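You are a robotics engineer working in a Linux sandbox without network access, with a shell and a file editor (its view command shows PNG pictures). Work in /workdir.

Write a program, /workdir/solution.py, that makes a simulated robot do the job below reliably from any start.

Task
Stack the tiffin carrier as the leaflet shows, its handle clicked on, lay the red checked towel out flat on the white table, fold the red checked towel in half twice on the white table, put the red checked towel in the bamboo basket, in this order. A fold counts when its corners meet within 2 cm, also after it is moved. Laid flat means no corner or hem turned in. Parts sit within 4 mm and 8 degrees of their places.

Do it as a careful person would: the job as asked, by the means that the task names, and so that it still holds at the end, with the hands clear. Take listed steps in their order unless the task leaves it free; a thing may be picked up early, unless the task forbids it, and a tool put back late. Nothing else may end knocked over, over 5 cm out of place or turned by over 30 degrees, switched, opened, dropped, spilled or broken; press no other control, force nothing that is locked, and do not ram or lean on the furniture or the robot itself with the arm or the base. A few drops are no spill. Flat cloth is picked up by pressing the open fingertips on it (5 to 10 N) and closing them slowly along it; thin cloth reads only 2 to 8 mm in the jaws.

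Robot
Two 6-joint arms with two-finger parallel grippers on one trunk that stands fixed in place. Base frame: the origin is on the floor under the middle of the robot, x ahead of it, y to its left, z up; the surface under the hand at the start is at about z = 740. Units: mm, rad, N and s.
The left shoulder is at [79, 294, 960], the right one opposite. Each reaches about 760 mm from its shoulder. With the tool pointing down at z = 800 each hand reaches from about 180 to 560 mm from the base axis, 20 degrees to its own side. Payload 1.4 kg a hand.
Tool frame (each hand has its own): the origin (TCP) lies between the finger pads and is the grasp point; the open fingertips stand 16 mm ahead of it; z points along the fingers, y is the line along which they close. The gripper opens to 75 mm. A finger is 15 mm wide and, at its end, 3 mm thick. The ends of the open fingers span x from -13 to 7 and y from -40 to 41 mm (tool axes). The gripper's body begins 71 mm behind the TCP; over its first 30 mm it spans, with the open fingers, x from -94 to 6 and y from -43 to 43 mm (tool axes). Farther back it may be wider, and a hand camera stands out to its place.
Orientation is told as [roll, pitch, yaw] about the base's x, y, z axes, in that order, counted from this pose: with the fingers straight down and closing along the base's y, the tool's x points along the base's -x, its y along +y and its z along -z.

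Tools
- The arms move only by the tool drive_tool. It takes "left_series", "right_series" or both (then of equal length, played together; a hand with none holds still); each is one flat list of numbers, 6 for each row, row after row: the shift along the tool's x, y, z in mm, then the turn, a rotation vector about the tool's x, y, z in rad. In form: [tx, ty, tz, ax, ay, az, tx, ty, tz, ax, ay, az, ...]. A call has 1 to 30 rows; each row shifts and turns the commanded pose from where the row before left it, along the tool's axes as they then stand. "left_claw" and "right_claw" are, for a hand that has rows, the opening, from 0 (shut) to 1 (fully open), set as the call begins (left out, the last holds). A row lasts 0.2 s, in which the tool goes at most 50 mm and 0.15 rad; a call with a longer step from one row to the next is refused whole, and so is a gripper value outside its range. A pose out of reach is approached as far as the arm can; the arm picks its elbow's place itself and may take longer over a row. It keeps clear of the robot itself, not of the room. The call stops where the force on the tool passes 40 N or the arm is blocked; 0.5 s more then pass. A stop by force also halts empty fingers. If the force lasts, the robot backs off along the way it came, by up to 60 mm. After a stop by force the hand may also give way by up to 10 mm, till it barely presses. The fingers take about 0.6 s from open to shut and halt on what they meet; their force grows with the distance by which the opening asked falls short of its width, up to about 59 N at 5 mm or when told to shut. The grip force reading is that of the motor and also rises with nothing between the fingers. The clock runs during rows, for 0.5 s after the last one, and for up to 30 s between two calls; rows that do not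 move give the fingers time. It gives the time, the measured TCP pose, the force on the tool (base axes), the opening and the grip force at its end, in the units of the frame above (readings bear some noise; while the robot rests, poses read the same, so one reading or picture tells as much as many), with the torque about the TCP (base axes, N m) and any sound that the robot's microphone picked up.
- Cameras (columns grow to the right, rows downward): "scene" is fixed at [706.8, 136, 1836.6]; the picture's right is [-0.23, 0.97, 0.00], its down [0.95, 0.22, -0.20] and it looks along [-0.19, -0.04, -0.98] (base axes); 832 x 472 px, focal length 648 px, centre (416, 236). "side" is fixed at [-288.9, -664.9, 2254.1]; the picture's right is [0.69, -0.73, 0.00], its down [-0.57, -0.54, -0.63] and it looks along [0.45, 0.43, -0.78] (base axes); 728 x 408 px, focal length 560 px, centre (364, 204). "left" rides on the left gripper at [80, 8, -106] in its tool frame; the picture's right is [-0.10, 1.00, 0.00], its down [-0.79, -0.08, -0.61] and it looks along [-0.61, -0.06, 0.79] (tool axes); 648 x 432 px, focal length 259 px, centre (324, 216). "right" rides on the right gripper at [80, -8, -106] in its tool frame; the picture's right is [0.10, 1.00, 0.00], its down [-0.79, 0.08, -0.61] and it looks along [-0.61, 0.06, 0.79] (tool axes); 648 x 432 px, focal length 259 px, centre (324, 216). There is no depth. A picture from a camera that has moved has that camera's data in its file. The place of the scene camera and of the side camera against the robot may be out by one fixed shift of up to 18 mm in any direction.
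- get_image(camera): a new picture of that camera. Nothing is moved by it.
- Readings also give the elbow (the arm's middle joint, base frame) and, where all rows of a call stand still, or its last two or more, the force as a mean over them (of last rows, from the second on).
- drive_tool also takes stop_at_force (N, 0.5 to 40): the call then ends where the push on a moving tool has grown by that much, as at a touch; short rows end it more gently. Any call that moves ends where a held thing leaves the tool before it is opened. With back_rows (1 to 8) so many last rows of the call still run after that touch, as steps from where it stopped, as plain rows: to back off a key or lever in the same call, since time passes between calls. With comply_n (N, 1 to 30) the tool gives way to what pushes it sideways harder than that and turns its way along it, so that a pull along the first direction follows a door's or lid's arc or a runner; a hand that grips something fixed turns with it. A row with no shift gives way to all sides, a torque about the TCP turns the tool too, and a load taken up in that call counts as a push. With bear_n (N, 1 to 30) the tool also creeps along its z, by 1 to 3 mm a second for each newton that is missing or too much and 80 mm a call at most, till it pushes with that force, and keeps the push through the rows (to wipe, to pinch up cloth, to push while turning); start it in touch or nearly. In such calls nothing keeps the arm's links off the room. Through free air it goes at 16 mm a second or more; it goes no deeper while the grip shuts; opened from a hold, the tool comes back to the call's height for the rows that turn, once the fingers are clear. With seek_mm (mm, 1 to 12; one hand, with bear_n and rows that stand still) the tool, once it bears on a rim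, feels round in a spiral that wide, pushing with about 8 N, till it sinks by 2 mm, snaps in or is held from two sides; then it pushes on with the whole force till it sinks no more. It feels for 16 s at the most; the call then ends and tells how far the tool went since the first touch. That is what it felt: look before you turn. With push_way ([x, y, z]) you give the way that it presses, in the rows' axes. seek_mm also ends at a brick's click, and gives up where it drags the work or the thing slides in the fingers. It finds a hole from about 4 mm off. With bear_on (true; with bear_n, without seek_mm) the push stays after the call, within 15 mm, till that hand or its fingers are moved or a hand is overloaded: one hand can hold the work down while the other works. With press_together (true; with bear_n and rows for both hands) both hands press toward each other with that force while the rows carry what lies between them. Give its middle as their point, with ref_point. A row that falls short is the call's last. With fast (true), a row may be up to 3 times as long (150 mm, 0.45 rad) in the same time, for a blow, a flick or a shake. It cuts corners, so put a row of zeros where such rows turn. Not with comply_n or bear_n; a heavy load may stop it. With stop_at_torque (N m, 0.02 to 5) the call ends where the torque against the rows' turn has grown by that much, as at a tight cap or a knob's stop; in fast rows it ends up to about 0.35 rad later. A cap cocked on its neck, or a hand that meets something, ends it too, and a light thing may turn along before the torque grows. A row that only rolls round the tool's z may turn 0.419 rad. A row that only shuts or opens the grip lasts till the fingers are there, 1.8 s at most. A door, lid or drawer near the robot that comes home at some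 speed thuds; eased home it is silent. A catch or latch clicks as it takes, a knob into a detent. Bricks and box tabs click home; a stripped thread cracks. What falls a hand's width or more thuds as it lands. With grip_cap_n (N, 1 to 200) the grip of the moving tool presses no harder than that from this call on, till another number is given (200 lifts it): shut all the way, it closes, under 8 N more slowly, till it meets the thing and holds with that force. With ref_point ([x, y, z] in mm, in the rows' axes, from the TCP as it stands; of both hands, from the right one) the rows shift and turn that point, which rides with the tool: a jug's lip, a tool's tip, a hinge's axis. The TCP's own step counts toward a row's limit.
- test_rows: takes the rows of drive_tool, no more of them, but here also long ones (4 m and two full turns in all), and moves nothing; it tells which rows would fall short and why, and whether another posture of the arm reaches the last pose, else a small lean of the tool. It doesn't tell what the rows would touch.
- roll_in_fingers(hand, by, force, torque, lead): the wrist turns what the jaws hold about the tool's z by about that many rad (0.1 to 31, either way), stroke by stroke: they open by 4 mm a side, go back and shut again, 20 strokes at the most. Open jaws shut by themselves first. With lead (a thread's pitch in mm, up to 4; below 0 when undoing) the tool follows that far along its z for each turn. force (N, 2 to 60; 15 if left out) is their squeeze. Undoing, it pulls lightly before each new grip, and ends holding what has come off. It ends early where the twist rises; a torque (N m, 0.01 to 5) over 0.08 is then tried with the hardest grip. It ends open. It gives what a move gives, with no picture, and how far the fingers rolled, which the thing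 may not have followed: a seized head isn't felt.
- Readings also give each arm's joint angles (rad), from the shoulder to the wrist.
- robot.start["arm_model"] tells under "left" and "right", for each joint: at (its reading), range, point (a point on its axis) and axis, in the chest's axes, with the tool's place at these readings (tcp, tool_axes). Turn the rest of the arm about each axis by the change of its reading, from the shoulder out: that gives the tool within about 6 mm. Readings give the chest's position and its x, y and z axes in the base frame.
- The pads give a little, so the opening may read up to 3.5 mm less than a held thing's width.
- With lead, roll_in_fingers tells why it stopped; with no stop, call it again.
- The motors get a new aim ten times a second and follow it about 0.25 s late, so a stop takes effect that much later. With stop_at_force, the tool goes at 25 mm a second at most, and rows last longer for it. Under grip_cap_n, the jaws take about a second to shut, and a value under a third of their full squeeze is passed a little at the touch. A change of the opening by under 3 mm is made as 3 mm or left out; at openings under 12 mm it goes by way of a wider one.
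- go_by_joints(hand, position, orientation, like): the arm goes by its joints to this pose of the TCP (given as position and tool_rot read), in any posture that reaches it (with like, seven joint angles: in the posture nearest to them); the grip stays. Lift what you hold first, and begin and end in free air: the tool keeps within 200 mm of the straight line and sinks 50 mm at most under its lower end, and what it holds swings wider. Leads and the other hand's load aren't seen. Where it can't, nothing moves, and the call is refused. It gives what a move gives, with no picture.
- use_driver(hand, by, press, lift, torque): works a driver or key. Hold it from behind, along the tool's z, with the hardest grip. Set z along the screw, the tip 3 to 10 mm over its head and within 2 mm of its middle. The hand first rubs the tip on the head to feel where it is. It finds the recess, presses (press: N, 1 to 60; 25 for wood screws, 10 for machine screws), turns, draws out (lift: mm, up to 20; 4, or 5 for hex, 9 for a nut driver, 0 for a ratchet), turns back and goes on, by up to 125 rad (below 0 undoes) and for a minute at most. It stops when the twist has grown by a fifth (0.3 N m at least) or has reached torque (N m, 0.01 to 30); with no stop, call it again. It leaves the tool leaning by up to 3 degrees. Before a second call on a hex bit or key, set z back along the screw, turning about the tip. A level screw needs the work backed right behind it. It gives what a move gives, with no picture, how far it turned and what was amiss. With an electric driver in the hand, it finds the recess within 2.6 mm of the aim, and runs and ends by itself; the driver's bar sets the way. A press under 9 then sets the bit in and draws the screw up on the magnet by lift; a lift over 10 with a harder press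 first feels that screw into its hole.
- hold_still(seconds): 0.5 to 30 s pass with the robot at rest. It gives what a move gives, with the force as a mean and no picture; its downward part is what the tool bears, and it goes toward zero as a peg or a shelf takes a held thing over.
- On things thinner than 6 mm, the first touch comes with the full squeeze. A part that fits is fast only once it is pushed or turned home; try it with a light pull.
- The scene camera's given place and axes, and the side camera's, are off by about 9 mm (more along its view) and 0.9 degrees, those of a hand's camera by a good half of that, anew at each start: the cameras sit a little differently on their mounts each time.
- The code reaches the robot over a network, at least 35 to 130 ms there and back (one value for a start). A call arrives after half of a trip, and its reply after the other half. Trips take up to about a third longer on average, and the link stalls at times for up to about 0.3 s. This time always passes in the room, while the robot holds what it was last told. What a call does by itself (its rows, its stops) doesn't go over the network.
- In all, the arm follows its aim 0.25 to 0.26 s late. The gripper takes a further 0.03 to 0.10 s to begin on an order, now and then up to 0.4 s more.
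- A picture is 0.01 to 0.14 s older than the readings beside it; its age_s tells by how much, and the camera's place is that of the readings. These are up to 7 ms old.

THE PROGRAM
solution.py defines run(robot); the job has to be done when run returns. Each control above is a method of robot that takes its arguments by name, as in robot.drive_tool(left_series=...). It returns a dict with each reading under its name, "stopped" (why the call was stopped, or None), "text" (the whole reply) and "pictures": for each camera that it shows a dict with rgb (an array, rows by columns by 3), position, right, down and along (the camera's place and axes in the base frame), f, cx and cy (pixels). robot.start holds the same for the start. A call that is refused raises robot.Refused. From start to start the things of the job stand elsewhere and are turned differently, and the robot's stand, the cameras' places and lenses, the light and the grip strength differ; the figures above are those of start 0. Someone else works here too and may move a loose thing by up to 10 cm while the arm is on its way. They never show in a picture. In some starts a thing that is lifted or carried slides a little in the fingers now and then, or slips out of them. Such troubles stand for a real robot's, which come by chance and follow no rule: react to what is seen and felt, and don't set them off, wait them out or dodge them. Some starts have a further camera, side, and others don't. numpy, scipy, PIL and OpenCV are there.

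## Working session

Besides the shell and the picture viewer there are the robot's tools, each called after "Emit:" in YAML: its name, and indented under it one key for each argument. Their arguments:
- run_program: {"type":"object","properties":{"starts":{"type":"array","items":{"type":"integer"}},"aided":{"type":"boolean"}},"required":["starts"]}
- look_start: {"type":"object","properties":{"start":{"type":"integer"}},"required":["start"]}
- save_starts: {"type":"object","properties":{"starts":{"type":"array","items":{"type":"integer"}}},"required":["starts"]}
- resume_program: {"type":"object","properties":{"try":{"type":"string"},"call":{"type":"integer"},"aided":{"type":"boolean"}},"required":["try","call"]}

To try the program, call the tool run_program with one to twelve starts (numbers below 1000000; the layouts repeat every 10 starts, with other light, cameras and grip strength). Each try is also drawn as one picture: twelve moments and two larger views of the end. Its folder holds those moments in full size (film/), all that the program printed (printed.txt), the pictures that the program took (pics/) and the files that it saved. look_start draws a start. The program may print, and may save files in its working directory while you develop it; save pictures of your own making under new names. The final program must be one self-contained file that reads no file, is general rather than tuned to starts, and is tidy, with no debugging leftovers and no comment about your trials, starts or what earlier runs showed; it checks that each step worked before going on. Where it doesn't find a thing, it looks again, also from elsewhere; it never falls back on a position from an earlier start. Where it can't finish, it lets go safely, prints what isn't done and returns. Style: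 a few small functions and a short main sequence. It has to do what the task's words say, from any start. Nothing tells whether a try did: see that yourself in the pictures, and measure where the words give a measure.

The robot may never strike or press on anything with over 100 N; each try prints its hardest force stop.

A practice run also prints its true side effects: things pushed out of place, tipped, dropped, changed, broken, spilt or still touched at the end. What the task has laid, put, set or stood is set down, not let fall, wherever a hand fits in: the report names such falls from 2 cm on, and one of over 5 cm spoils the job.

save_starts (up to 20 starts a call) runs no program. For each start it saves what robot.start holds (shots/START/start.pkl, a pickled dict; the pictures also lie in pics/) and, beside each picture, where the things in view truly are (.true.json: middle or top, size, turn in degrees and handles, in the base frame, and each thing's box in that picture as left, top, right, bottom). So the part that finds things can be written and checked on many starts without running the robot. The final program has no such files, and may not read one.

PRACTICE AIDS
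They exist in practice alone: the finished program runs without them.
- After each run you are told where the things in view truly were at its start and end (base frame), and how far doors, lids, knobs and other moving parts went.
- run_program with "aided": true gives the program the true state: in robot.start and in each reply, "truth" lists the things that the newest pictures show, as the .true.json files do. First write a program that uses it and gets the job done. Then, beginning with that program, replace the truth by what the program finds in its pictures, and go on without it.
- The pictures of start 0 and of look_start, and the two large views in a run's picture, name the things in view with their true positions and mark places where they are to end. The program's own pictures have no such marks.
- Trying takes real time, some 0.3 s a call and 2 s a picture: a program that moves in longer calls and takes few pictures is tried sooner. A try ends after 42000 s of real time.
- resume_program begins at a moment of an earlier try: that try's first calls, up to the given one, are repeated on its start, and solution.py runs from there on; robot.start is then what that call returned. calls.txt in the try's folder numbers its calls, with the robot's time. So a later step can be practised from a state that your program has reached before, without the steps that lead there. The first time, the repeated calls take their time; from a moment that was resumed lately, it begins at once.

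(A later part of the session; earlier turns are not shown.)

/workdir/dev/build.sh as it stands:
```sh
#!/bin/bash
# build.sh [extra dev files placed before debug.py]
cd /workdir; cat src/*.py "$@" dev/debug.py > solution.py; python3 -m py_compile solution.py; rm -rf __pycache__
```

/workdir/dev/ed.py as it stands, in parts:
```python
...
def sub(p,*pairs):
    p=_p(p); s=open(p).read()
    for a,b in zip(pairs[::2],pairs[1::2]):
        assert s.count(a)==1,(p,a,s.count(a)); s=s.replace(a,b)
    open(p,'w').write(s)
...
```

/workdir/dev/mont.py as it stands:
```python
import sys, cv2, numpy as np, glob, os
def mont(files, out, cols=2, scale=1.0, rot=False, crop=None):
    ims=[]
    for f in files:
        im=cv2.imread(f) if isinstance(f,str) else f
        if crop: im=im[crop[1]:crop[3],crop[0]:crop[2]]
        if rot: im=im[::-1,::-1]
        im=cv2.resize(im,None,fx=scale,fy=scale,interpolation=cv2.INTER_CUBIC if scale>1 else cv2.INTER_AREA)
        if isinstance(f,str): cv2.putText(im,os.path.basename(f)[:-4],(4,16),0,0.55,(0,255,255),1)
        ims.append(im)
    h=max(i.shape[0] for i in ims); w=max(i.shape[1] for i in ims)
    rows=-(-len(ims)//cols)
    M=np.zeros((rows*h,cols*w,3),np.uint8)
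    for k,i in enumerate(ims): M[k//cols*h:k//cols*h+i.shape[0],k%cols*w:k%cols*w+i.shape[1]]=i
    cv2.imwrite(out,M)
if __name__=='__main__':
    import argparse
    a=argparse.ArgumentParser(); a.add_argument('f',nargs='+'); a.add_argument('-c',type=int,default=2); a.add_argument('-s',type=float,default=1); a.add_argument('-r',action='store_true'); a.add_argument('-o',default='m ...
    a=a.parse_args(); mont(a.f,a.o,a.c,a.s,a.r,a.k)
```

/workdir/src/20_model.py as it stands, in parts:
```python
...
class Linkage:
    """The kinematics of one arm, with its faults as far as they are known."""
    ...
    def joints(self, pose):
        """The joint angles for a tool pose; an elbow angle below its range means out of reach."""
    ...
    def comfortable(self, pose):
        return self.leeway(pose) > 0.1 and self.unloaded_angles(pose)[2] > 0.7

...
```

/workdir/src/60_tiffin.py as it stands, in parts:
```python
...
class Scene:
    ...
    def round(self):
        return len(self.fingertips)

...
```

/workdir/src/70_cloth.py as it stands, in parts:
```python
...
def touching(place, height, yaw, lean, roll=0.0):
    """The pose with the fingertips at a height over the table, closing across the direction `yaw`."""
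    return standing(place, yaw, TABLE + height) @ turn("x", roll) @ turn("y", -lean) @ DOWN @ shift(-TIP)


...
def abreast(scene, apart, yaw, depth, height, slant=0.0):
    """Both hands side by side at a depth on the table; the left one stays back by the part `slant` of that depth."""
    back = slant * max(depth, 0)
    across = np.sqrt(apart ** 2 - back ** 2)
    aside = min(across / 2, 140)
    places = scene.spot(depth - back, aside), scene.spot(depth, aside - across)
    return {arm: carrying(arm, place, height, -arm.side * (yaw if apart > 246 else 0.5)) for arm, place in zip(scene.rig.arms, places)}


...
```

```bash
cd /workdir; cat src/10_geometry.py src/20_model.py src/40_arm.py
```

```text
"""Stack the tiffin carrier, then spread the towel, fold it twice and put it in the basket.

Lengths are in mm, angles in rad. A pose is a 4 x 4 matrix in the base frame.
"""
import collections
import contextlib
import copy
import functools
import itertools

import cv2
import numpy as np
from scipy.ndimage import gaussian_filter1d, map_coordinates, maximum_filter1d
from scipy.optimize import least_squares, minimize
from scipy.spatial.distance import cdist
from scipy.spatial.transform import Rotation

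TABLE = 740.0
UP = np.array([0.0, 0.0, 1.0])
DOWN = np.diag([-1.0, 1.0, -1.0, 1.0])      # the tool pointing down and closing along y
inv, norm = np.linalg.inv, np.linalg.norm


class Trouble(Exception):
    """A step did not work."""


# ---------------------------------------------------------------- geometry

def shift(*offset):
    pose = np.eye(4)
    pose[:3, 3] = np.hstack(offset)
    return pose


def turn(axis, angle):
    i, j = {"x": (1, 2), "y": (2, 0), "z": (0, 1)}[axis]
    pose = np.eye(4)
    pose[i, i] = pose[j, j] = np.cos(angle)
    pose[j, i], pose[i, j] = np.sin(angle), -np.sin(angle)
    return pose


def step_pose(step):
    """The pose that a shift and a rotation vector lead to."""
    pose = shift(step[:3])
    pose[:3, :3] = cv2.Rodrigues(np.array(step[3:], float))[0]
    return pose


def step_between(start, end):
    change = inv(start) @ end
    return np.r_[change[:3, 3], Rotation.from_matrix(change[:3, :3]).as_rotvec()]


def apply(pose, points):
    return np.asarray(points, float) @ pose[:3, :3].T + pose[:3, 3]


def standing(xy, yaw=0.0, z=TABLE):
    return shift(xy[:2], z) @ turn("z", yaw)


def raised(pose, height):
    return shift(0, 0, height) @ pose


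def bearing(vector):
    return np.arctan2(vector[1], vector[0])


def wrapped(angle, period=2 * np.pi):
    return (angle + period / 2) % period - period / 2


def unit(vectors):
    return vectors / (norm(vectors, axis=-1, keepdims=True) + 1e-9)


def circle(count):
    angles = np.arange(count) * 2 * np.pi / count
    return np.c_[np.cos(angles), np.sin(angles), np.zeros(count)]


def grid(xs, ys, z):
    return np.stack(np.meshgrid(xs, ys, [z], indexing="ij"), -1)[:, :, 0]


def disk(size):
    return cv2.getStructuringElement(cv2.MORPH_ELLIPSE, (size, size))


# ---------------------------------------------------------------- the arms' build

UPPER_ARM, FOREARM, FOREARM_BEND = 264.0, 252.24, 0.2402
JOINT_LOW = np.array([-2.58, -1.53, 0.40, -1.535, -1.535, -2.059])
JOINT_HIGH = np.array([2.58, 2.059, 3.054, 1.535, 1.535, 2.059])
TIP = np.array([5.0, 0.0, 16.0])            # the fingertips, in the tool frame

# What separates the true pose from the reading: six joint offsets, the sag of joints 2 to 5 (rad per
# N m), and the misplacements of camera and shoulder. Typical values, and how far they may be off.
FAULTS = np.r_[np.zeros(6), 0.0007, 0.0007, 0.008, 0.005, np.zeros(6), 0, 0, 0, 0, -0.019, 0]
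FAULT_SPREAD = np.r_[0.008, 0.008, 0.008, 0.04, 0.04, 0.04, 0.0002, 0.0002, 0.002, 0.002,
                     4, 3.5, 8, 0.008, 0.008, 0.008, 10, 4, 7, 0.005, 0.005, 0.003]
PLAY = np.array([0.0014, 0.0002, 0, 0, 0.0004, 0.0005])
STIFFNESS = np.array([80, 80, 80, 10, 10, 10])      # N m per rad


class Linkage:
    """The kinematics of one arm, with its faults as far as they are known."""

    def __init__(self, name):
        self.name = name
        self.side = 1 if name == "left" else -1
        self.base = np.array([60.0, 300.0 * self.side, 960.0])
        self.mount = shift(79.7, 7.4 * self.side, -106.2) @ turn("z", np.pi / 2 + 0.098 * self.side) @ turn("x", -0.6585)
        self.faults = FAULTS.copy()
        self.held, self.hold = None, np.eye(4)      # the part in the hand, and the tool's pose in its axes

    def links(self, q):
        """The frames after each joint, and last the tool's."""
        first = shift(self.base) @ turn("z", q[0])
        second = first @ shift(20, 0, 0) @ turn("y", q[1])
        third = second @ shift(0, 0, UPPER_ARM) @ turn("y", q[2] - FOREARM_BEND)
        fourth = third @ shift(0, 0, FOREARM) @ turn("y", q[3] + FOREARM_BEND - np.pi)
        fifth = fourth @ shift(0, 0, -74) @ turn("x", q[4])
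        sixth = fifth @ turn("z", q[5])
        return np.array([first, second, third, fourth, fifth, sixth, sixth @ DOWN @ shift(44, 0, 166.3)])

    def joints(self, pose):
        """The joint angles for a tool pose; an elbow angle below its range means out of reach."""
        wrist = apply(pose, [-44, 0, -166.3]) - self.base
        swing = bearing(wrist)
        m = turn("z", -swing) @ pose @ DOWN
        pitch, roll, spin = np.arctan2(m[0, 2], m[2, 2]), -np.arcsin(np.clip(m[1, 2], -1, 1)), np.arctan2(m[1, 0], m[1, 1])
        out, up = norm(wrist[:2]) + 74 * np.sin(pitch) - 20, wrist[2] + 74 * np.cos(pitch)
        bend = np.arccos(np.clip((out ** 2 + up ** 2 - UPPER_ARM ** 2 - FOREARM ** 2) / (2 * UPPER_ARM * FOREARM), -1, 1))
        shoulder = np.arctan2(out, up) - np.arctan2(FOREARM * np.sin(bend), UPPER_ARM + FOREARM * np.cos(bend))
        elbow = bend + FOREARM_BEND
        return np.array([swing, shoulder, elbow, np.pi + pitch - shoulder - elbow, roll, spin])

    def spine(self, pose):
        """Points along the middle of forearm, wrist and gripper."""
        at = self.links(self.joints(pose))[:, :3, 3]
        return np.vstack([np.linspace(at[2], at[3], 6), np.linspace(at[4], apply(pose, [-44, 0, -80]), 3)])

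    def weight_torques(self, q):
        frames = self.links(q)
        at = frames[:, :3, 3]
        centres = np.array([*(at[1:4] + at[2:5]) / 2, at[4] - 60 * frames[4, :3, 2], (frames[6] @ inv(self.hold))[:3, 3]])
        weights = np.outer([12.8, 10.8, 7.8, 7.8, self.held.weight if self.held else 0], -UP)
        axes = [frames[0, :3, 1]] * 3 + [frames[3, :3, 0]]
        return np.array([np.cross(centres[j:] - at[j + 1], weights[j:]).sum(0) @ axes[j] for j in range(4)]) / 1000

    def winding(self, q, force):
        """The step of the command by which the fingertips push straight down with this force, and do not slide."""
        frames = self.links(q)
        levers = np.cross(frames[range(6), :3, [2, 1, 1, 1, 0, 2]], apply(frames[6], TIP) - frames[:6, :3, 3])[:, 2] / 1000
        return step_between(frames[6], self.links(q - force * levers / STIFFNESS)[6])

    @staticmethod
    def joint_errors(torques, faults):
        loaded_play = np.array([0, 0, 0.002, 0.003]) * np.tanh(torques / 0.05)
        return faults[:6] + np.r_[0, faults[6:10] * torques + loaded_play, 0]

    def shoulder_error(self, faults):
        return shift(self.base) @ step_pose(faults[16:]) @ shift(-self.base)

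    def true_pose(self, q, torques, faults):
        return self.shoulder_error(faults) @ self.links(q + self.joint_errors(torques, faults))[-1]

    def motor_angles(self, pose):
        """What the motors must read for the tool to be truly at this pose."""
        q = self.joints(inv(self.shoulder_error(self.faults)) @ pose)
        return q - self.joint_errors(self.weight_torques(q), self.faults)

    def unloaded_angles(self, pose):
        return self.joints(inv(self.shoulder_error(self.faults)) @ pose) - self.faults[:6]

    def leeway(self, pose):
        """How far the joints stay from their ends at this pose; below 0 it is out of reach."""
        q = self.unloaded_angles(pose)
        return min((q - JOINT_LOW).min(), (JOINT_HIGH - q).min())

    def comfortable(self, pose):
        return self.leeway(pose) > 0.1 and self.unloaded_angles(pose)[2] > 0.7

    def leaning(self, point, lean=0.0, spin=0.0, roll=0.0):
        """The tool at a point, its fingers leaning away from the shoulder."""
        away = bearing(np.asarray(point) - self.base)
        return shift(point) @ turn("z", away) @ turn("y", -lean) @ turn("x", roll) @ turn("z", spin) @ DOWN

    def easy(self, point, spin=0.0, roll=0.0, least=0.0):
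        """The most upright pose at a point that the arm reaches in comfort."""
        for lean in np.arange(least, 1.5, 0.05):
            pose = self.leaning(point, lean, spin, roll)
            if self.comfortable(pose):
                return pose
        raise Trouble(f"a place is out of the {self.name} hand's reach")

    def eased(self, pose, elbow=0.0):
        """A pose, tipped away from the shoulder by the little that may be needed to reach it with the elbow bent so far."""
        pivot = shift(pose[:3, 3]) @ turn("z", bearing(pose[:3, 3] - self.base))
        tipped = (pivot @ turn("y", -lean) @ inv(pivot) @ pose for lean in np.arange(0, 0.25, 0.04))
        return next((option for option in tipped if self.leeway(option) > 0.08 and self.unloaded_angles(option)[2] > elbow), pose)


# ---------------------------------------------------------------- moving

class Arm(Linkage):
    """One arm of the robot. All poses given to it and told by it are true ones."""

    def __init__(self, rig, name):
        super().__init__(name)
        self.rig = rig
        self.play = np.zeros(6)
        self.angles = self.joints(self.read_pose())
        self.mount[:3, 3] = apply(inv(self.read_pose()), rig.readings["pictures"][name]["position"])
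        self.boxes = np.array([[[-40, -34, -62], [10, 34, -28]],                                    # roots of the fingers
                               [[-94, -48, -130], [10, 48, -62]],                                   # gripper body
                               [[-110, -65, -280], [20, 65, -130]],                                 # wrist
                               [[0, -14, -150], [80, 14, -105]],                                    # camera stalk
                               [[66, 8 * self.side - 17, -132], [104, 8 * self.side + 17, -92]]])   # camera

    def reading(self, what):
        return self.rig.readings[f"{self.name}_{what}"]

    def read_pose(self):
        roll, pitch, yaw = self.reading("tool_rot")
        return shift(self.reading("position")) @ turn("z", yaw) @ turn("y", pitch) @ turn("x", roll) @ DOWN

    def follow(self):
        angles = self.joints(self.read_pose())
        self.play = np.clip(self.play - (angles - self.angles), -PLAY, PLAY)
        self.angles = angles

    @property
    def pose(self):
        return self.true_pose(self.angles + self.play, self.weight_torques(self.angles + self.faults[:6]), self.faults)

    @property
    def opening(self):
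        return self.reading("opening")

    def line(self, start, end, pace=40.0, count=0):
        """Poses along the straight way; a wide turn goes round the side that the wrist allows."""
        yaw = (self.joints(end) - self.joints(start))[[0, 5]].sum()
        yaw += wrapped(bearing((end @ inv(start))[:2, :2].ravel() @ [[1, 0], [0, -1], [0, 1], [1, 0]]) - yaw)
        rest = step_between(start, turn("z", -yaw) @ end)[3:]
        way = end[:3, 3] - start[:3, 3]
        count = max(count, 1 + int(norm(way) / pace), 1 + int((abs(yaw) + norm(rest)) / 0.135))
        poses = []
        for part in np.arange(1, count + 1) / count:
            pose = turn("z", yaw * part) @ start @ step_pose(np.r_[0, 0, 0, rest * part])
            pose[:3, 3] = start[:3, 3] + way * part
            poses.append(pose)
        return poses

    def sweep(self, start, end, pace=45.0):
        """Poses along the way on which all joints turn evenly."""
        error = self.shoulder_error(self.faults)
        first, last = (self.joints(inv(error) @ pose) for pose in (start, end))
        poses = [error @ self.links(q)[-1] for q in np.linspace(first, last, 9)]
        steps = np.array([step_between(a, b) for a, b in zip(poses, poses[1:])])
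        count = 1 + int(8 * max(norm(steps[:, :3], axis=1).max() / pace, norm(steps[:, 3:], axis=1).max() / 0.135))
        return [error @ self.links(q)[-1] for q in np.linspace(first, last, count + 1)[1:]]

    def through(self, poses, pace=40.0):
        return [pose for start, end in zip(poses, poses[1:]) for pose in self.line(start, end, pace)]

    def rows(self, path):
        poses = [self.read_pose()] + [self.links(self.motor_angles(pose) - self.play)[-1] for pose in path]
        return [step_between(start, end) for start, end in zip(poses, poses[1:])]

    def clearance(self, pose, obstacles):
        """The gap between forearm and hand, fingertips aside, and the obstacles or the table."""
        middles, halves = self.boxes.mean(1), np.diff(self.boxes, axis=1)[:, 0] / 2
        gaps = np.maximum(abs(apply(inv(pose), obstacles)[:, None] - middles) - halves, 0)
        lowest = apply(pose, middles)[:, 2] - halves @ abs(pose[2, :3])
        forearm = np.linspace(*self.links(self.joints(pose))[2:4, :3, 3], 7)
        return min(norm(gaps, axis=-1).min(), cdist(forearm, obstacles).min() - 35, lowest.min() - TABLE + 12)

    def run(self, path, claw=None, still=0, **options):
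        return self.rig.drive({self: path}, claw, still, **options)

    def move(self, pose, pace=40.0, within=None, **options):
        """Go straight to a pose; with `within`, correct the soft joints' error down to that many mm."""
        self.run(self.line(self.pose, pose, pace), **options)
        if within:
            self.settle(pose, within)

    def settle(self, pose, within):
        for attempt in range(8):
            error = step_between(self.pose, pose)
            if norm(error[:3]) < within and norm(error[3:]) * 100 < within:
                return
            if attempt > 4 and norm(error[:3]) > 8:
                raise Trouble(f"the {self.name} hand is blocked")
            self.run(self.line(self.pose, self.pose @ step_pose(error * (0.9 if attempt < 2 else 0.6))))

    def grip(self, opening, still=3, **options):
        return self.run([], opening, still, **options)

    def press(self, force, still=12):
        """Push straight down with this force."""
        self.run([], still=still, bear_n=force, push_way=(-self.pose[2, :3]).tolist())

    def look(self):
        picture = self.rig.robot.get_image(camera=self.name)["pictures"][self.name]
        return View(self, picture, self.opening, self.play)


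class Rig:
    """The robot with its two arms."""

    def __init__(self, robot):
        self.robot, self.readings, self.heard = robot, robot.start, ""
        self.left, self.right = self.arms = Arm(self, "left"), Arm(self, "right")

    def other(self, arm):
        return self.arms[arm is self.left]

    def drive(self, paths, claw=None, still=0, **options):
        """Follow paths of equal length, one for each arm named; True at a touch. `claw` is an opening in mm."""
        if any(arm.leeway(pose) < -0.03 for arm, path in paths.items() for pose in path):
            raise Trouble("a move is out of reach")
        return self.play({arm: arm.rows(path) for arm, path in paths.items()}, claw, still, **options)

    def play(self, steps, claw=None, still=0, **options):
        rows = {arm: steps[arm] + [np.zeros(6)] * still for arm in steps}
        for first in range(0, max(map(len, rows.values())), 30):
            aims = {arm: functools.reduce(np.matmul, map(step_pose, rows[arm][first:first + 30]), arm.read_pose()) for arm in rows}
            for arm in rows:
                options[f"{arm.name}_series"] = np.ravel(rows[arm][first:first + 30]).tolist()
                if claw is not None:
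                    options[f"{arm.name}_claw"] = claw / 75
            self.readings = self.robot.drive_tool(**options)
            self.heard += str(self.readings.get("heard", ""))
            for arm in self.arms:
                arm.follow()
            if self.readings["stopped"] and "stop_at_force" in options:
                return True
            if self.readings["stopped"]:
                raise Trouble(self.readings["stopped"])
            if any(norm((arm.read_pose() - aim)[:3, 3]) > 45 for arm, aim in aims.items()):
                raise Trouble("a hand has not got to its place")
        return False


def is_free(arm, path, obstacles, gap=8.0):
    return all(arm.leeway(pose) > 0.02 and arm.clearance(pose, obstacles) > gap for pose in path)


def route(arm, start, end, obstacles, load=()):
    """A way on which the hand, its fingertips and the points of its load pass above the obstacles."""
    points = np.vstack([TIP + [0, -25, 0], TIP, TIP + [0, 25, 0], *load])

    def passes(pose):
        offsets = apply(pose, points)[:, None] - obstacles
        return not ((norm(offsets[..., :2], axis=-1) < 22) & (offsets[..., 2] < 6)).any()

    def lifted(pose, height, inward):
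        if height <= pose[2, 3] and not inward:
            return pose
        return arm.eased(shift(unit((arm.base - pose[:3, 3])[:2]) * inward, max(0, height - pose[2, 3])) @ pose)

    gap = min(10, arm.clearance(start, obstacles) - 1, arm.clearance(end, obstacles) - 1)
    detours = sorted(itertools.product((0, 110, 170, 215, 250, 275), (0, 40, 90, 150), (0, 40, 90, 150)), key=sum)
    for connect, (height, first, second) in itertools.product((arm.line, arm.sweep), detours):
        up, down = lifted(start, TABLE + height, first), lifted(end, TABLE + height, second)
        if is_free(arm, (up, down), obstacles, gap):
            fine, path = (arm.line(start, up, pace) * (up is not start) + connect(up, down, pace)
                          + arm.line(down, end, pace) * (down is not end) for pace in (15, 30 if len(load) else 45))
            if is_free(arm, fine, obstacles, gap) and all(map(passes, fine[1:-2])):
                return path
    return None


def travel(arm, pose, obstacles, claw=None, within=None):
    path = route(arm, arm.pose, pose, obstacles, apply(inv(arm.hold), arm.held.body) if arm.held else ())
    if path is None:
        raise Trouble(f"the {arm.name} hand finds no free way")
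    arm.run(path, claw)
    if within:
        arm.settle(pose, within)


def rise(arm, height):
    """Go straight up to a height over the table, or as far as the arm reaches."""
    poses = (arm.eased(raised(arm.pose, lift)) for lift in np.arange(20, TABLE + height + 20 - arm.pose[2, 3], 20))
    arm.run(arm.through([arm.pose, *itertools.takewhile(lambda pose: arm.leeway(pose) > 0.03, poses)]))
```

```bash
cd /workdir; cat src/60_tiffin.py; cat dev/dry.py dev/x25.py dev/resume.py
```

```text
# ---------------------------------------------------------------- what stands where

NEAREST = 186.0     # how near to the robot an upright hand may come


class Scene:
    """What is known of the things on the table."""

    def __init__(self, rig):
        self.rig = rig
        self.sightings, self.fingertips = [], []
        self.loose = [Tier(name, FRAME_FLOOR + level * TIER_PITCH) for level, name in enumerate(TIERS)]
        self.loose += [Lid("lid", FRAME_FLOOR + 3 * TIER_PITCH), Handle("handle", ROD_HEIGHT + 8.5)]
        self.mounted, self.frame, self.edge = [], None, None
        self.towel, self.holding = None, []         # the towel's box as last seen, and the arms that hold it
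        self.holds = collections.deque(maxlen=2)    # where the crumpled towel was last taken
        self.touches = {arm: [] for arm in rig.arms}    # the heights at which each hand has met the cloth
        self.done = set()

    @property
    def stacked(self):
        return min(len(self.mounted), len(TIERS))

    def obstacles(self, without=None):
        points = [apply(part.pose, part.body) for part in self.loose + self.mounted if part is not without and part.pose is not None]
        points.append(apply(self.frame, [(x, 0, z) for x in (-ROD_OFFSET, ROD_OFFSET) for z in np.linspace(0, ROD_HEIGHT, 13)]))
        return np.vstack(points)

    def around(self, arm):
        """The obstacles for an arm, with the other hand among them."""
        other = self.rig.other(arm)
        hand = [point for box in other.boxes for point in itertools.product(*np.linspace(*box, 3).T)]
        return np.vstack([self.obstacles(), apply(other.pose, hand + [TIP])])

    def spot(self, depth, aside):
        """A place in the free part of the table, from the near edge and from the middle of that part."""
        return apply(self.edge, [depth, np.clip(self.frame[1, 3] - 335, -140, -30) + aside, 0])[:2]

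    def overhang(self):
        """The depth, before the table's edge, at which the towel hangs free; from one hand it hangs wider."""
        wanted, nearest = (-100, NEAREST - 45) if len(self.holding) == 1 else (-60, NEAREST)
        return max(wanted, nearest - self.edge[0, 3])

    def depth(self, place):
        return apply(inv(self.edge), np.r_[place, TABLE])[0]

    def rims(self, view):
        """The rims of the loose tiers in a view, as the calibration takes them."""
        view.tiers = find_tiers(view)
        return [((part.name, self.round), TABLE + RIM_HEIGHT, view.tiers[part.name]) for part in self.loose if part.name in view.tiers]

    @property
    def round(self):
        return len(self.fingertips)

    def free_places(self, part):
        places = apply(self.edge, grid(np.arange(100, 221, 30), np.arange(-60, 141, 40), 0).reshape(-1, 3))[:, :2]
        room = norm(places[:, None] - self.obstacles(part)[:, :2], axis=-1).min(1)
        order = (norm(places - [420, 80], axis=1) - 2 * np.minimum(room, 170)).argsort()
        return places[order][room[order] > 80][:3]


# Postures to look from: x, y, lean, spin and roll.
LOOKOUTS = {"right": ((400, -190, 0, 0, 0), (400, -110, 0, 1.0, -0.3), (430, -90, 0, -1.2, 0.3),
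                      (300, -130, 0, 0.5, 0.3), (480, -120, 0.35, 0.2, 0)),
            "left": ((360, 300, 0, 0, 0), (420, 330, 0, -1.2, 0.3), (400, 120, 0, -0.6, 0), (500, 130, 0.4, 0, 0),
                     (410, 160, 0, 1.7, -0.35), (300, 130, 0, 0.4, -0.3), (420, 140, 0, 0.4, 0.2))}


def look_around(arm):
    views = []
    for x, y, lean, spin, roll in LOOKOUTS[arm.name]:
        arm.run(arm.sweep(arm.pose, arm.easy((x, y, TABLE + 225 + 35 * arm.side), spin, roll, lean)), claw=75)
        views.append(arm.look())
    return views


def locate_frame(scene, views):
    """Where the frame stands now. Once a tier is in it, it is known by that tier."""
    if not scene.mounted and scene.frame is not None and scene.loose[0].pose is not None and in_frame(scene, scene.loose[0].pose):
        return frame_near(views, 0, scene.loose[0].pose, np.pi / 2)[0]
    frame, score = find_frame(views, scene.stacked, scene.loose, scene.edge)
    unmoved = scene.mounted and in_frame(scene, frame) and frame_near(views, scene.stacked, scene.frame, 0.02, 0)[1] > 0.8 * score
    return scene.frame if unmoved else frame


def survey(scene):
    """Look over the table from several postures, calibrate both arms by it and find the carrier's parts."""
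    left, right = scene.rig.arms
    park(scene, left)
    rise(right, 180)
    from_right = look_around(right)
    park(scene, right)
    from_left = look_around(left)
    scene.fingertips += [(views[-1].bare(), fingertip_pixels(views)) for views in (from_right, from_left)]
    views = from_right + from_left
    for _ in range(2):
        sightings = [(view, scene.rims(view)) for view in views]
        calibrate(scene.rig.arms, scene.sightings + sightings, scene.fingertips[:2])
    scene.sightings += [(view.bare(), rims) for view, rims in sightings]
    for part in scene.loose:
        part.pose = part.find(views)
    scene.edge = find_table_edge(views)
    scene.frame = locate_frame(scene, from_left)
    for part in scene.mounted:
        part.pose = raised(scene.frame, part.seat)
    if scene.mounted and scene.loose and scene.loose[0].pose is not None:
        scene.loose.insert(0, scene.mounted.pop())      # the top part is to be checked again
    note('survey', scene.frame, *[part.pose for part in scene.loose])


def park(scene, arm):
    rise(arm, 240)
    path = arm.sweep(arm.pose, arm.easy((280, 400 * arm.side, TABLE + 260)))
    if scene.frame is None or is_free(arm, path, scene.obstacles()):
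        arm.run(path)
    else:
        travel(arm, path[-1], scene.obstacles())


# ---------------------------------------------------------------- taking and setting down parts

Plan = collections.namedtuple("Plan", "arm start grip goal")


def plan_move(scene, arm, part, grips, goals, approach):
    """The best way to take a part and bring it to one of the goals, or None.

    `approach` gives the tool's poses from its arrival near a goal to the goal itself.
    """
    def comfort(poses):
        leeway = min(map(arm.leeway, poses))
        gap = min(arm.clearance(pose, obstacles) for pose in poses) if leeway > 0.04 else 0
        return min(leeway, 0.25) + min(gap, 18) / 60 + min(arm.leeway(poses[-1]), 0.6) / 10 if gap > 7 else -np.inf

    obstacles, options = scene.obstacles(part), []
    for grip in grips:
        starts = [(comfort(from_above(start, grip.pose)), start) for start in part.stances()]
        ends = [(comfort(approach(goal, grip.pose)), goal) for goal in goals]
        starts, ends = (sorted(found, key=lambda item: -item[0])[:2] for found in (starts, ends))
        options += [(min(a, b) + max(a, b) / 10 - grip.cost, start, grip, goal)
                    for (a, start), (b, goal) in itertools.product(starts, ends) if min(a, b) > 0]
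    for _, start, grip, goal in sorted(options, key=lambda option: -option[0])[:8]:
        if in_frame(scene, start) or route(arm, from_above(start, grip.pose)[0], approach(goal, grip.pose)[0],
                                           obstacles, apply(inv(grip.pose), part.body)):
            return Plan(arm, start, grip, goal)
    return None


def from_above(pose, hold):
    return [raised(pose, 60) @ hold, pose @ hold]


def in_frame(scene, pose):
    return norm((pose - scene.frame)[:2, 3]) < 25


def check_hold(arm):
    """Look how the part sits in the hand. Gives the view, with the part blanked out."""
    part, view = arm.held, arm.look()
    pose = part.in_hand(view, view.tool @ inv(arm.hold)) if arm.opening > 0.8 else None
    if pose is None:
        raise Trouble(f"the {part.name} is not in the hand as it should be")
    arm.hold = inv(pose) @ view.tool
    note('held', arm.hold)
    view.blank(apply(pose, part.body))
    return view


def take(scene, part, plan):
    arm, start, grip, _ = plan
    note('take', part.name, arm.name, grip.pose, start, plan.goal)
    travel(arm, raised(start, 60) @ grip.pose, scene.obstacles(), claw=grip.width + 20, within=3)
    view = arm.look()
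    seen = part.confirm([view], start, 0 if isinstance(part, Handle) else 4)
    note('seen', seen)
    if seen is None or norm((seen - start)[:3, 3]) > 14:
        raise Trouble(f"the {part.name} is not where it was")
    scene.sightings.append((view.bare(), scene.rims(view)))
    part.pose = start = seen
    arm.move(raised(start, 22) @ grip.pose, pace=15, within=2.5)
    arm.move(start @ grip.pose, pace=10, within=1.5)
    arm.grip(0)
    arm.held, arm.hold = part, grip.pose @ step_pose(step_between(start @ grip.pose, arm.pose) * [1, 0, 1, 0, 1, 0])
    if not max(0.8, grip.width - 5) < arm.opening < grip.width + 4:
        raise Trouble(f"the fingers did not close on the {part.name} properly")
    arm.move(raised(start, 60) @ grip.pose, pace=15, within=4)
    check_hold(arm)


def release(arm, way_out=30 * UP):
    arm.grip(min(arm.opening + 10, 75))
    arm.held = None
    arm.move(shift(way_out) @ arm.pose, pace=12, within=3)


def set_down(arm, pose, way_out=30 * UP):
    arm.move(raised(pose, 8) @ arm.hold, pace=15, within=2)
    arm.move(raised(pose, -6) @ arm.hold, pace=4)
    release(arm, way_out)


def find_again(scene, arm, part, pose):
    """Look at a part that has just been set down."""
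    rise(arm, 110)
    views = []
    for spin in np.array([0.9, 0, -0.9]) * np.sign(arm.angles[5]):
        arm.run(arm.sweep(arm.pose, arm.easy(np.r_[pose[:2, 3], TABLE + 130], spin, least=0.1)))
        views.append(arm.look())
    part.pose = part.find(views)
    note('found again', part.pose)
    if part.pose is None:
        raise Trouble(f"the {part.name} is not where it was set down")


def bring_closer(scene, part):
    """Move a part, with either hand, to where the left hand can take it in comfort."""
    left = scene.rig.left
    centred = shift(-part.pose[:2, 3], -TABLE) @ part.pose
    yaw = bearing(-part.pose[:2, 2] if part.pose[2, 2] < 0.7 else part.pose[:2, 0])
    goals = [standing(place, bearing(place - left.base[:2]) - yaw + extra) @ centred @ inv(part.pose) @ stance
             for place in scene.free_places(part) for extra in (-1, 0, 1) for stance in part.stances()]
    for arm in scene.rig.arms:
        plan = plan_move(scene, arm, part, part.grips(), goals, from_above)
        if plan:
            if arm is not left:
                park(scene, left)
            take(scene, part, plan)
            travel(arm, raised(plan.goal, 60) @ arm.hold, scene.obstacles(part))
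            set_down(arm, plan.goal)
            find_again(scene, arm, part, plan.goal)
            if arm is not left:
                park(scene, arm)
            return
    raise Trouble(f"the {part.name} is out of reach")


def stand_up(scene, handle):
    """Tip the lying handle onto its sockets; it rocks the last few degrees by itself."""
    arm = scene.rig.left
    tipped = shift(0, -7, 0) @ turn("x", 0.05) @ shift(0, 7, SOCKET_REACH)
    goals = [standing(place, yaw) @ tipped for place in scene.free_places(handle) for yaw in np.arange(24) * np.pi / 12]
    plan = plan_move(scene, arm, handle, handle.socket_grips(), goals, from_above)
    if not plan:
        return bring_closer(scene, handle)
    take(scene, handle, plan)
    travel(arm, raised(plan.goal, 60) @ arm.hold, scene.obstacles(handle))
    check_hold(arm)
    set_down(arm, plan.goal, 28 * plan.goal[:3, 1] + 10 * UP)
    return find_again(scene, arm, handle, plan.goal)


# ---------------------------------------------------------------- building up the carrier

# Offsets to try when a part's first guide catches on its rod: along the line of the rods, across it, and turned.
NUDGES = ((0, 0, 0), (-2.5, 0, 0), (-1.5, 2, 0.02), (-1.5, -2, -0.02), (2, 0, 0), (0, 3, 0), (0, -3, 0), (-2, 3, 0.05), (-2, -3, -0.05))


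def over_frame(arm, seat, hold, part):
    """The tool's poses beside the frame, where the camera sees it, above the rods, and on the way down."""
    over = raised(seat, ROD_HEIGHT + 16 - part.seat - part.body[:, 2].min()) @ hold
    aside = (seat - over)[:2, 3] if isinstance(part, Tier) else over[:2, 1] * np.sign(over[0, 1] - over[1, 1])
    beside = shift(115 * unit(aside), 0) @ over
    return [arm.eased(beside), arm.eased(over), raised(over, -10 - 30 * isinstance(part, Tier)), raised(seat, 25) @ hold, seat @ hold]


def check_frame(scene, view):
    """Make sure that the frame has not been moved."""
    if scene.mounted:
        top = scene.mounted[-1]
        seen = top.confirm([view], top.pose)
        note('frame', top.pose, seen)
        there = seen is not None and norm((seen - top.pose)[:3, 3]) < (12 if isinstance(view.arm.held, Lid) else 6)
    else:
        _, score = best_pose(lambda poses: frame_score([view], poses, 0), scene.frame, (4, 4, 0, 0, 0, 0), count=7)
        _, best = find_frame([view], 0, scene.loose, scene.edge)
        note('frame', score, best)
        there = score > max(0.7 * best, 0.16)
    if not there:
        raise Trouble("the frame is not where it was")


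def lift_off_rods(arm):
    rise(arm, ROD_HEIGHT + 10 + arm.hold[2, 3] - arm.held.body[:, 2].min())


def thread(arm, part, seat):
    """Lower a part until both of its guides are on the rods. Gives the seat as it proved to be."""
    entry, caught, hold = ROD_HEIGHT - part.guides[0, 2] - part.seat, 0, arm.hold
    for x, y, yaw in NUDGES:
        aim = seat @ shift(x * caught, y, 0) @ turn("z", yaw * caught)
        check_hold(arm)
        arm.move(arm.eased(raised(aim, entry + 6) @ arm.hold), pace=20, within=0.7)
        arm.move(raised(aim, entry - 18) @ arm.hold, pace=4)
        check_hold(arm)
        depths = TABLE + ROD_HEIGHT - apply(arm.pose @ inv(arm.hold), part.guides)[:, 2]
        note('depths', depths)
        if depths.min() > 5:
            return aim
        caught = caught or np.sign(depths[1] - depths[0])
        arm.move(raised(arm.pose, 24), pace=8)
        if norm(step_between(hold, arm.hold)[3:]) > 0.3:
            break
    raise Trouble(f"the {part.name} does not go onto the rods")


def lower_onto_seat(arm, part, seat):
    for x, y in ((0, 0), (0, 0), (2, 0), (-2, 0), (0, 2), (0, -2)):
        aim = seat @ shift(x, y, 0)
        arm.move(raised(aim, 14) @ arm.hold, pace=10, within=2)
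        arm.move(raised(aim, 5) @ arm.hold, pace=4, within=1)
        arm.move(raised(aim, -6) @ arm.hold, pace=4)
        if isinstance(part, Tier):
            check_hold(arm)
        heights = (apply(inv(seat) @ arm.pose @ inv(arm.hold), part.body) - part.body)[:, 2]
        note('seat', inv(seat) @ arm.pose @ inv(arm.hold))
        if heights.mean() < 2.2 and heights.max() < 5:
            return


def click_on(arm, seat):
    for force in (6, 14, 22, 30):
        arm.press(force)
        if "snap" in arm.rig.heard or (arm.pose @ inv(arm.hold) - seat)[2, 3] < -5:
            break
    arm.press(1)
    if "snap" not in arm.rig.heard:
        raise Trouble("the handle has not clicked on")


def plan_mount(scene, part):
    arm = scene.rig.left
    seats = [raised(scene.frame, part.seat) @ turn("z", yaw) for yaw in part.yaws]
    return plan_move(scene, arm, part, part.grips(), seats, lambda seat, hold: over_frame(arm, seat, hold, part))


def put_on(scene, part):
    arm = scene.rig.left
    for _ in range(3):
        if isinstance(part, Handle) and not part.upright:
            stand_up(scene, part)
    plan = plan_mount(scene, part)
    if not plan:
        bring_closer(scene, part)
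        plan = plan_mount(scene, part)
    if not plan:
        raise Trouble(f"there is no way to put the {part.name} on")
    take(scene, part, plan)
    seat = plan.goal
    if in_frame(scene, plan.start):
        lift_off_rods(arm)
    else:
        travel(arm, over_frame(arm, seat, arm.hold, part)[0], scene.obstacles(part))
        check_frame(scene, check_hold(arm))
        arm.move(over_frame(arm, seat, arm.hold, part)[1], pace=25, within=3)
    if not isinstance(part, Lid):
        seat = thread(arm, part, seat)
    if isinstance(part, Handle):
        click_on(arm, seat)
    else:
        lower_onto_seat(arm, part, seat)
    release(arm)
    part.pose = seat


def is_seated(scene, part):
    """Look at the carrier from three sides: is the part in its place, and where is the frame now?"""
    arm, views = scene.rig.left, []
    seat = raised(scene.frame, part.seat)
    away = bearing(seat[:3, 3] - arm.base)
    across = np.clip(wrapped(bearing(seat[:2, 1]) - away, np.pi), -0.9, 0.9)
    rise(arm, 240)
    for spin in across + np.array([0.9, 0, -0.9]) * np.sign(arm.angles[5] - across):
        point = apply(standing(seat[:2, 3], away + spin), [-15, 0, 250])
        arm.run(arm.sweep(arm.pose, arm.easy(point, spin)), claw=75)
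        views.append(arm.look())
    part.pose = part.fit(views, seat, seat, np.array([6, 6, 6, 0.1, 0.1, 0.1]))
    if part.pose is None:
        raise Trouble(f"the {part.name} is not in sight")
    count = scene.stacked + isinstance(part, Tier)
    if isinstance(part, Tier):
        scene.frame, _ = frame_near(views, count, standing(part.pose[:2, 3], bearing(seat[:2, 0])), 0.35)
    else:
        scene.frame, _ = frame_near(views, count, scene.frame, 0.14, 6)
    error = inv(raised(scene.frame, part.seat)) @ part.pose
    note('inspect', scene.frame, error)
    if isinstance(part, Handle):
        return "snap" in scene.rig.heard and norm(error[:3, 3]) < 7
    return norm(error[:2, 3]) < 3.5 and abs(apply(error, part.body) - part.body)[:, 2].max() < 3.5


def stack_carrier(scene):
    """Put the parts on in their order, each one again if it does not sit well."""
    while scene.loose:
        part = scene.loose[0]
        for _ in range(4):
            if (part.pose is None or in_frame(scene, part.pose)) and is_seated(scene, part):
                break
            put_on(scene, part)
        else:
            raise Trouble(f"the {part.name} does not sit in its place")
        scene.mounted.append(scene.loose.pop(0))


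# kinematic dry run of the towel steps over all layouts
import lib
from lib import *
import traceback
class Bot:
    class Refused(Exception): pass
    def __init__(s): s.start=pickle.load(open('/workdir/shots/0/start.pkl','rb')); s.R=dict(s.start); s.t=0
    def drive_tool(s,**k):
        s.R=R=dict(s.R); R['stopped']=None; n=0
        for h in ('left','right'):
            if h+'_series' not in k: continue
            r,p,y=R[h+'_tool_rot']; P=shift(R[h+'_position'])@turn('z',y)@turn('y',p)@turn('x',r)@DOWN
            for row in np.reshape(k[h+'_series'],(-1,6)):
                assert norm(row[:3])<=50 and norm(row[3:])<=.15,row
                P=P@step_pose(row)
            n=len(k[h+'_series'])//6
            R[h+'_position']=P[:3,3]; R[h+'_tool_rot']=Rotation.from_matrix((P@DOWN)[:3,:3]).as_euler('xyz')
            if h+'_claw' in k: R[h+'_opening']=max(3,k[h+'_claw']*75)
        s.t+=.6+.2*n
        return R
for f in sys.argv[1:]: exec(open(f).read(),lib.__dict__)
class V: n=0
Arm.look=lambda s:V
lib.look_closer=lambda sc,a,s:(look_at(sc,a,s.place,240),s)[1]
lib.keep_state=lambda s:0
def cf(scene,arm,place,st,h):
    sizes=STRIPE*np.array(st)
    look_at(scene,arm,place); scene.towel=Box(place,np.eye(2),np.array(sizes),0,[])
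lib.check_fold=cf
lib.TAKE=(40,8)
lib.see_towel=lambda sc,a,p,**k:(look_at(sc,a,p,k.get("distance",340)),O(Box(p,np.eye(2),np.array([170,165.]),0,[0,spot(p-83,p)])))[1]
def make(s):
    d=rundir(11,s); T=getview(d,looks(d)[10]).truth; scene=Scene(Rig(Bot()))
    scene.frame=standing(T['tiffin frame']['centre'],np.radians(T['tiffin frame']['yaw'])); scene.edge=standing((T['white table']['top'][0]-T['white table']['size'][1]/2,0))
    scene.mounted,scene.loose=scene.loose,[]
    for part in scene.mounted: part.pose=raised(scene.frame,part.seat)
    B=standing(T['bamboo basket']['centre'],wrapped(np.radians(T['bamboo basket']['yaw']),np.pi/2)); lib.basket_in=lambda *v:B
    for a in scene.rig.arms: park(scene, a)
    return scene,T
def spot(p,mid):
    a=bearing(mid-p); return Spot(p,np.array([heading(a-np.pi/4),heading(a+np.pi/4)]),.8)
def flat(scene):
    m=scene.spot(195,0); return Box(m,np.eye(2),np.array([334.,334]),0,[spot(m+167*np.array(w),m) for w in ((-1,1),(-1,-1),(1,1),(1,-1))])
def s_trail(scene):
    L,R=scene.rig.arms
    pinch(scene,R,spot(np.array([450.,-330]),np.array([480.,-280]))); trail(scene,R); look_at(scene,L,scene.spot(140,20)); A=spot(scene.spot(140,40),scene.spot(140,-100)); assert can_take(scene,L,A,fingertips(R),False),'A'; pinch(scene,L,A)
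    carry(scene,[lifted(scene,100),abreast(scene,340,.9,150,350)])
    for sp in (430,215,260,290,350): lay_over_edge(scene,functools.partial(abreast,scene,sp,.9,slant=np.interp(sp,(320,360),(0,.22))),min(345,690-sp),335,10)
    let_lie(scene,[R]); look_at(scene,R,scene.spot(100,-70))
    for aside,d in ((-50,60),(-120,130)):
        D=spot(scene.spot(d,aside),scene.spot(300,aside)); assert can_take(scene,R,D,fingertips(L)),'D'
    pinch(scene,R,D,fingertips(L)-D.place); carry(scene,[lifted(scene,100),abreast(scene,290,1.1,150,350)]); lay_over_edge(scene,functools.partial(abreast,scene,290,1.3),345,335,10)
    carry(scene,[abreast(scene,290,1.1,150,350)]); put_towel_down(scene); park(scene, R); scene.holding=[L]; L.grip(0); trail(scene,L); let_lie(scene,[L])
class O:
    def __init__(s,b): s.b=b
    def box(s): return s.b
def s_spread(scene):
    def ft(scene):
        park(scene, scene.rig.left); look_at(scene,scene.rig.right,scene.spot(170,-60)); b=flat(scene); d=np.array([-120.,0]); return O(Box(b.middle+d,b.axes,b.sizes,0,[c._replace(place=c.place+d) for c in b.corners]))
    lib.find_towel=ft; park(scene, scene.rig.left); b=flat(scene); smooth_out(scene,b._replace(corners=[c._replace(quality=0) for c in b.corners]))
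def s_f1(scene): lib.find_towel=lambda sc:(park(scene, sc.rig.left),O(flat(sc)))[1]; assert lies_flat(scene); park(scene, scene.rig.left); scene.towel=flat(scene); fold_once(scene)
for s in (20,21,22,13,24,25,16,27,28,29):
    scene,T=make(s); out=[]
    for f in (s_trail,s_spread,s_f1,fold_again,put_in_basket,fetch_back):
        try: f(scene); out.append('%d'%scene.rig.robot.t)
        except Exception as e:
            out.append('%s: %s %s'%(f.__name__,e,[(x.name,x.lineno) for x in traceback.extract_tb(e.__traceback__)][1:]))
            scene.holding=[]
            for a in scene.rig.arms: park(scene, a)
    print(s,scene.edge[0,3],scene.frame[:2,3],*out)
def run(robot):
    scene = resumed(robot)
    for a in scene.rig.arms: scene.touches[a] += [0.5] * 3
    for steps in ([fold_again], [put_in_basket], [fetch_back], [find_towel]):
        try: persist(scene, steps, tries=1)
        except Trouble: pass
def resumed(robot):
    import glob, pickle
    import os; S = [pickle.load(open(f, 'rb')) for f in glob.glob('/workdir/runs/*_%s/state*.pkl' % os.getcwd().split('_')[-1])]
    S = min(S, key=lambda s: norm(np.subtract(s['pos'], robot.start['left_position'])) + norm(np.subtract(s.get('rpos', robot.start['right_position']), robot.start['right_position'])) + 0.01 * ('rpos' not in s))
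    robot.start['pictures'] = {h: dict(position=[0, 0, 0]) for h in ('left', 'right')}
    scene = Scene(Rig(robot))
    for arm, f, m in zip(scene.rig.arms, S['faults'], S['mounts']): arm.faults, arm.mount = f, m
    scene.frame, scene.edge = S['frame'], S['edge']
    scene.mounted, scene.loose = scene.loose, []
    for part in scene.mounted: part.pose = raised(scene.frame, part.seat)
    robot.truth = {**S['truth'], **robot.truth}; robot.n = globals().get('CALL', S['n'])
    if S.get('box'): scene.towel = Box(*S['box'][:4], [Spot(*s) for s in S['box'][4]])
    scene.gauge = scene.frame[:2, 3] - S['truth']['tiffin frame']['centre'][:2] if S['truth'] else 0
    note('resumed', S['n'], scene.frame, scene.edge, scene.gauge)
    return scene
def snap(scene, cams=('scene',)):
    r = scene.rig.robot
    for c in cams:
        p = r.get_image(camera=c)['pictures'][c]['rgb']; cv2.imwrite('s%03d_%s.png' % (r.n, c), np.asarray(p)[..., ::-1]); note('snap', r.n)
def true_corners(scene):
    return np.array(scene.rig.robot.truth['red checked towel']['own_corners'])[:, :2] + scene.gauge
def tip(pose): return apply(pose, TIP)
```

```bash
cd /workdir/dev; cat ed.py; cat > e.py <<'E'
from ed import *
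sub('70_cloth','if apart > 246 else','if apart > 262 else')
E
python3 e.py; ./build.sh; cat > t70.py <<'E'
from lib import *
arm=Linkage('right')
for x in (141,150,160,170,186):
  for y in (30,80):
    out=[]
    for h in (56,75,94,188):
        ok=[r for r in np.arange(-.9,.91,.06) if x+100*r>178 and arm.comfortable(touching(np.array([x,y]),h,np.pi/2,.1,r))]
        out.append((h,np.round(ok[:1]+ok[-1:],2).tolist()))
    print(x,y,out)
print(arm.joints(touching(np.array([141,80]),75,np.pi/2,.1,.4)))
E
python3 t70.py; time python3 dry.py 2>&1 | tail -12 | cut -c1-250
```

```text
import glob
def _p(p): return '/workdir/'+p if '/' in p else glob.glob('/workdir/src/'+p+'*')[0]
def sub(p,*pairs):
    p=_p(p); s=open(p).read()
    for a,b in zip(pairs[::2],pairs[1::2]):
        assert s.count(a)==1,(p,a,s.count(a)); s=s.replace(a,b)
    open(p,'w').write(s)
def cut(p,a,b,new):
    p=_p(p); s=open(p).read(); i=s.index(a); j=s.index(b,i+1) if b else len(s); open(p,'w').write(s[:i]+new+s[j:])
141 30 [(56, [0.42, 0.9]), (75, [0.42, 0.9]), (94, [0.42, 0.9]), (188, [0.42, 0.54])]
141 80 [(56, [0.42, 0.9]), (75, [0.42, 0.84]), (94, [0.42, 0.78]), (188, [])]
150 30 [(56, [0.3, 0.9]), (75, [0.3, 0.9]), (94, [0.3, 0.84]), (188, [0.3, 0.54])]
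150 80 [(56, [0.3, 0.84]), (75, [0.3, 0.78]), (94, [0.3, 0.78]), (188, [0.3, 0.36])]
160 30 [(56, [0.24, 0.9]), (75, [0.24, 0.9]), (94, [0.24, 0.84]), (188, [0.24, 0.48])]
160 80 [(56, [0.24, 0.78]), (75, [0.24, 0.78]), (94, [0.24, 0.72]), (188, [0.24, 0.3])]
170 30 [(56, [0.12, 0.9]), (75, [0.12, 0.84]), (94, [0.12, 0.78]), (188, [0.12, 0.42])]
170 80 [(56, [0.12, 0.78]), (75, [0.12, 0.72]), (94, [0.12, 0.66]), (188, [0.12, 0.3])]
186 30 [(56, [-0.06, 0.84]), (75, [-0.06, 0.78]), (94, [-0.06, 0.72]), (188, [-0.06, 0.42])]
186 80 [(56, [-0.06, 0.72]), (75, [-0.06, 0.66]), (94, [-0.06, 0.6]), (188, [-0.06, 0.24])]
[1.21 0.78 1.39 1.02 0.41 0.35]
20 330.0 [387. 261.] 178 254 375 441 478 511
21 330.0 [420. 300.] 177 252 373 440 477 510
22 330.0 [428. 251.] 178 254 376 442 478 510
13 330.0 [406. 300.] 177 252 373 440 476 509
24 280.0 [370. 300.] 176 251 371 436 471 504
25 330.0 [439. 398.] 177 251 371 438 475 505
16 230.0 [326. 352.] 177 251 369 fold_again: a place is out of the right hand's reach [('fold_again', 294), ('lay_over_edge', 280), ('<lambda>', 294), ('dangling', 239)] 434 467
27 330.0 [398. 264.] 178 254 375 441 476 509
28 330.0 [420. 350.] 177 252 372 439 476 509
29 330.0 [420. 250.] 178 254 375 441 476 509
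real	0m24.858s
user	0m24.696s
sys	0m0.078s
```

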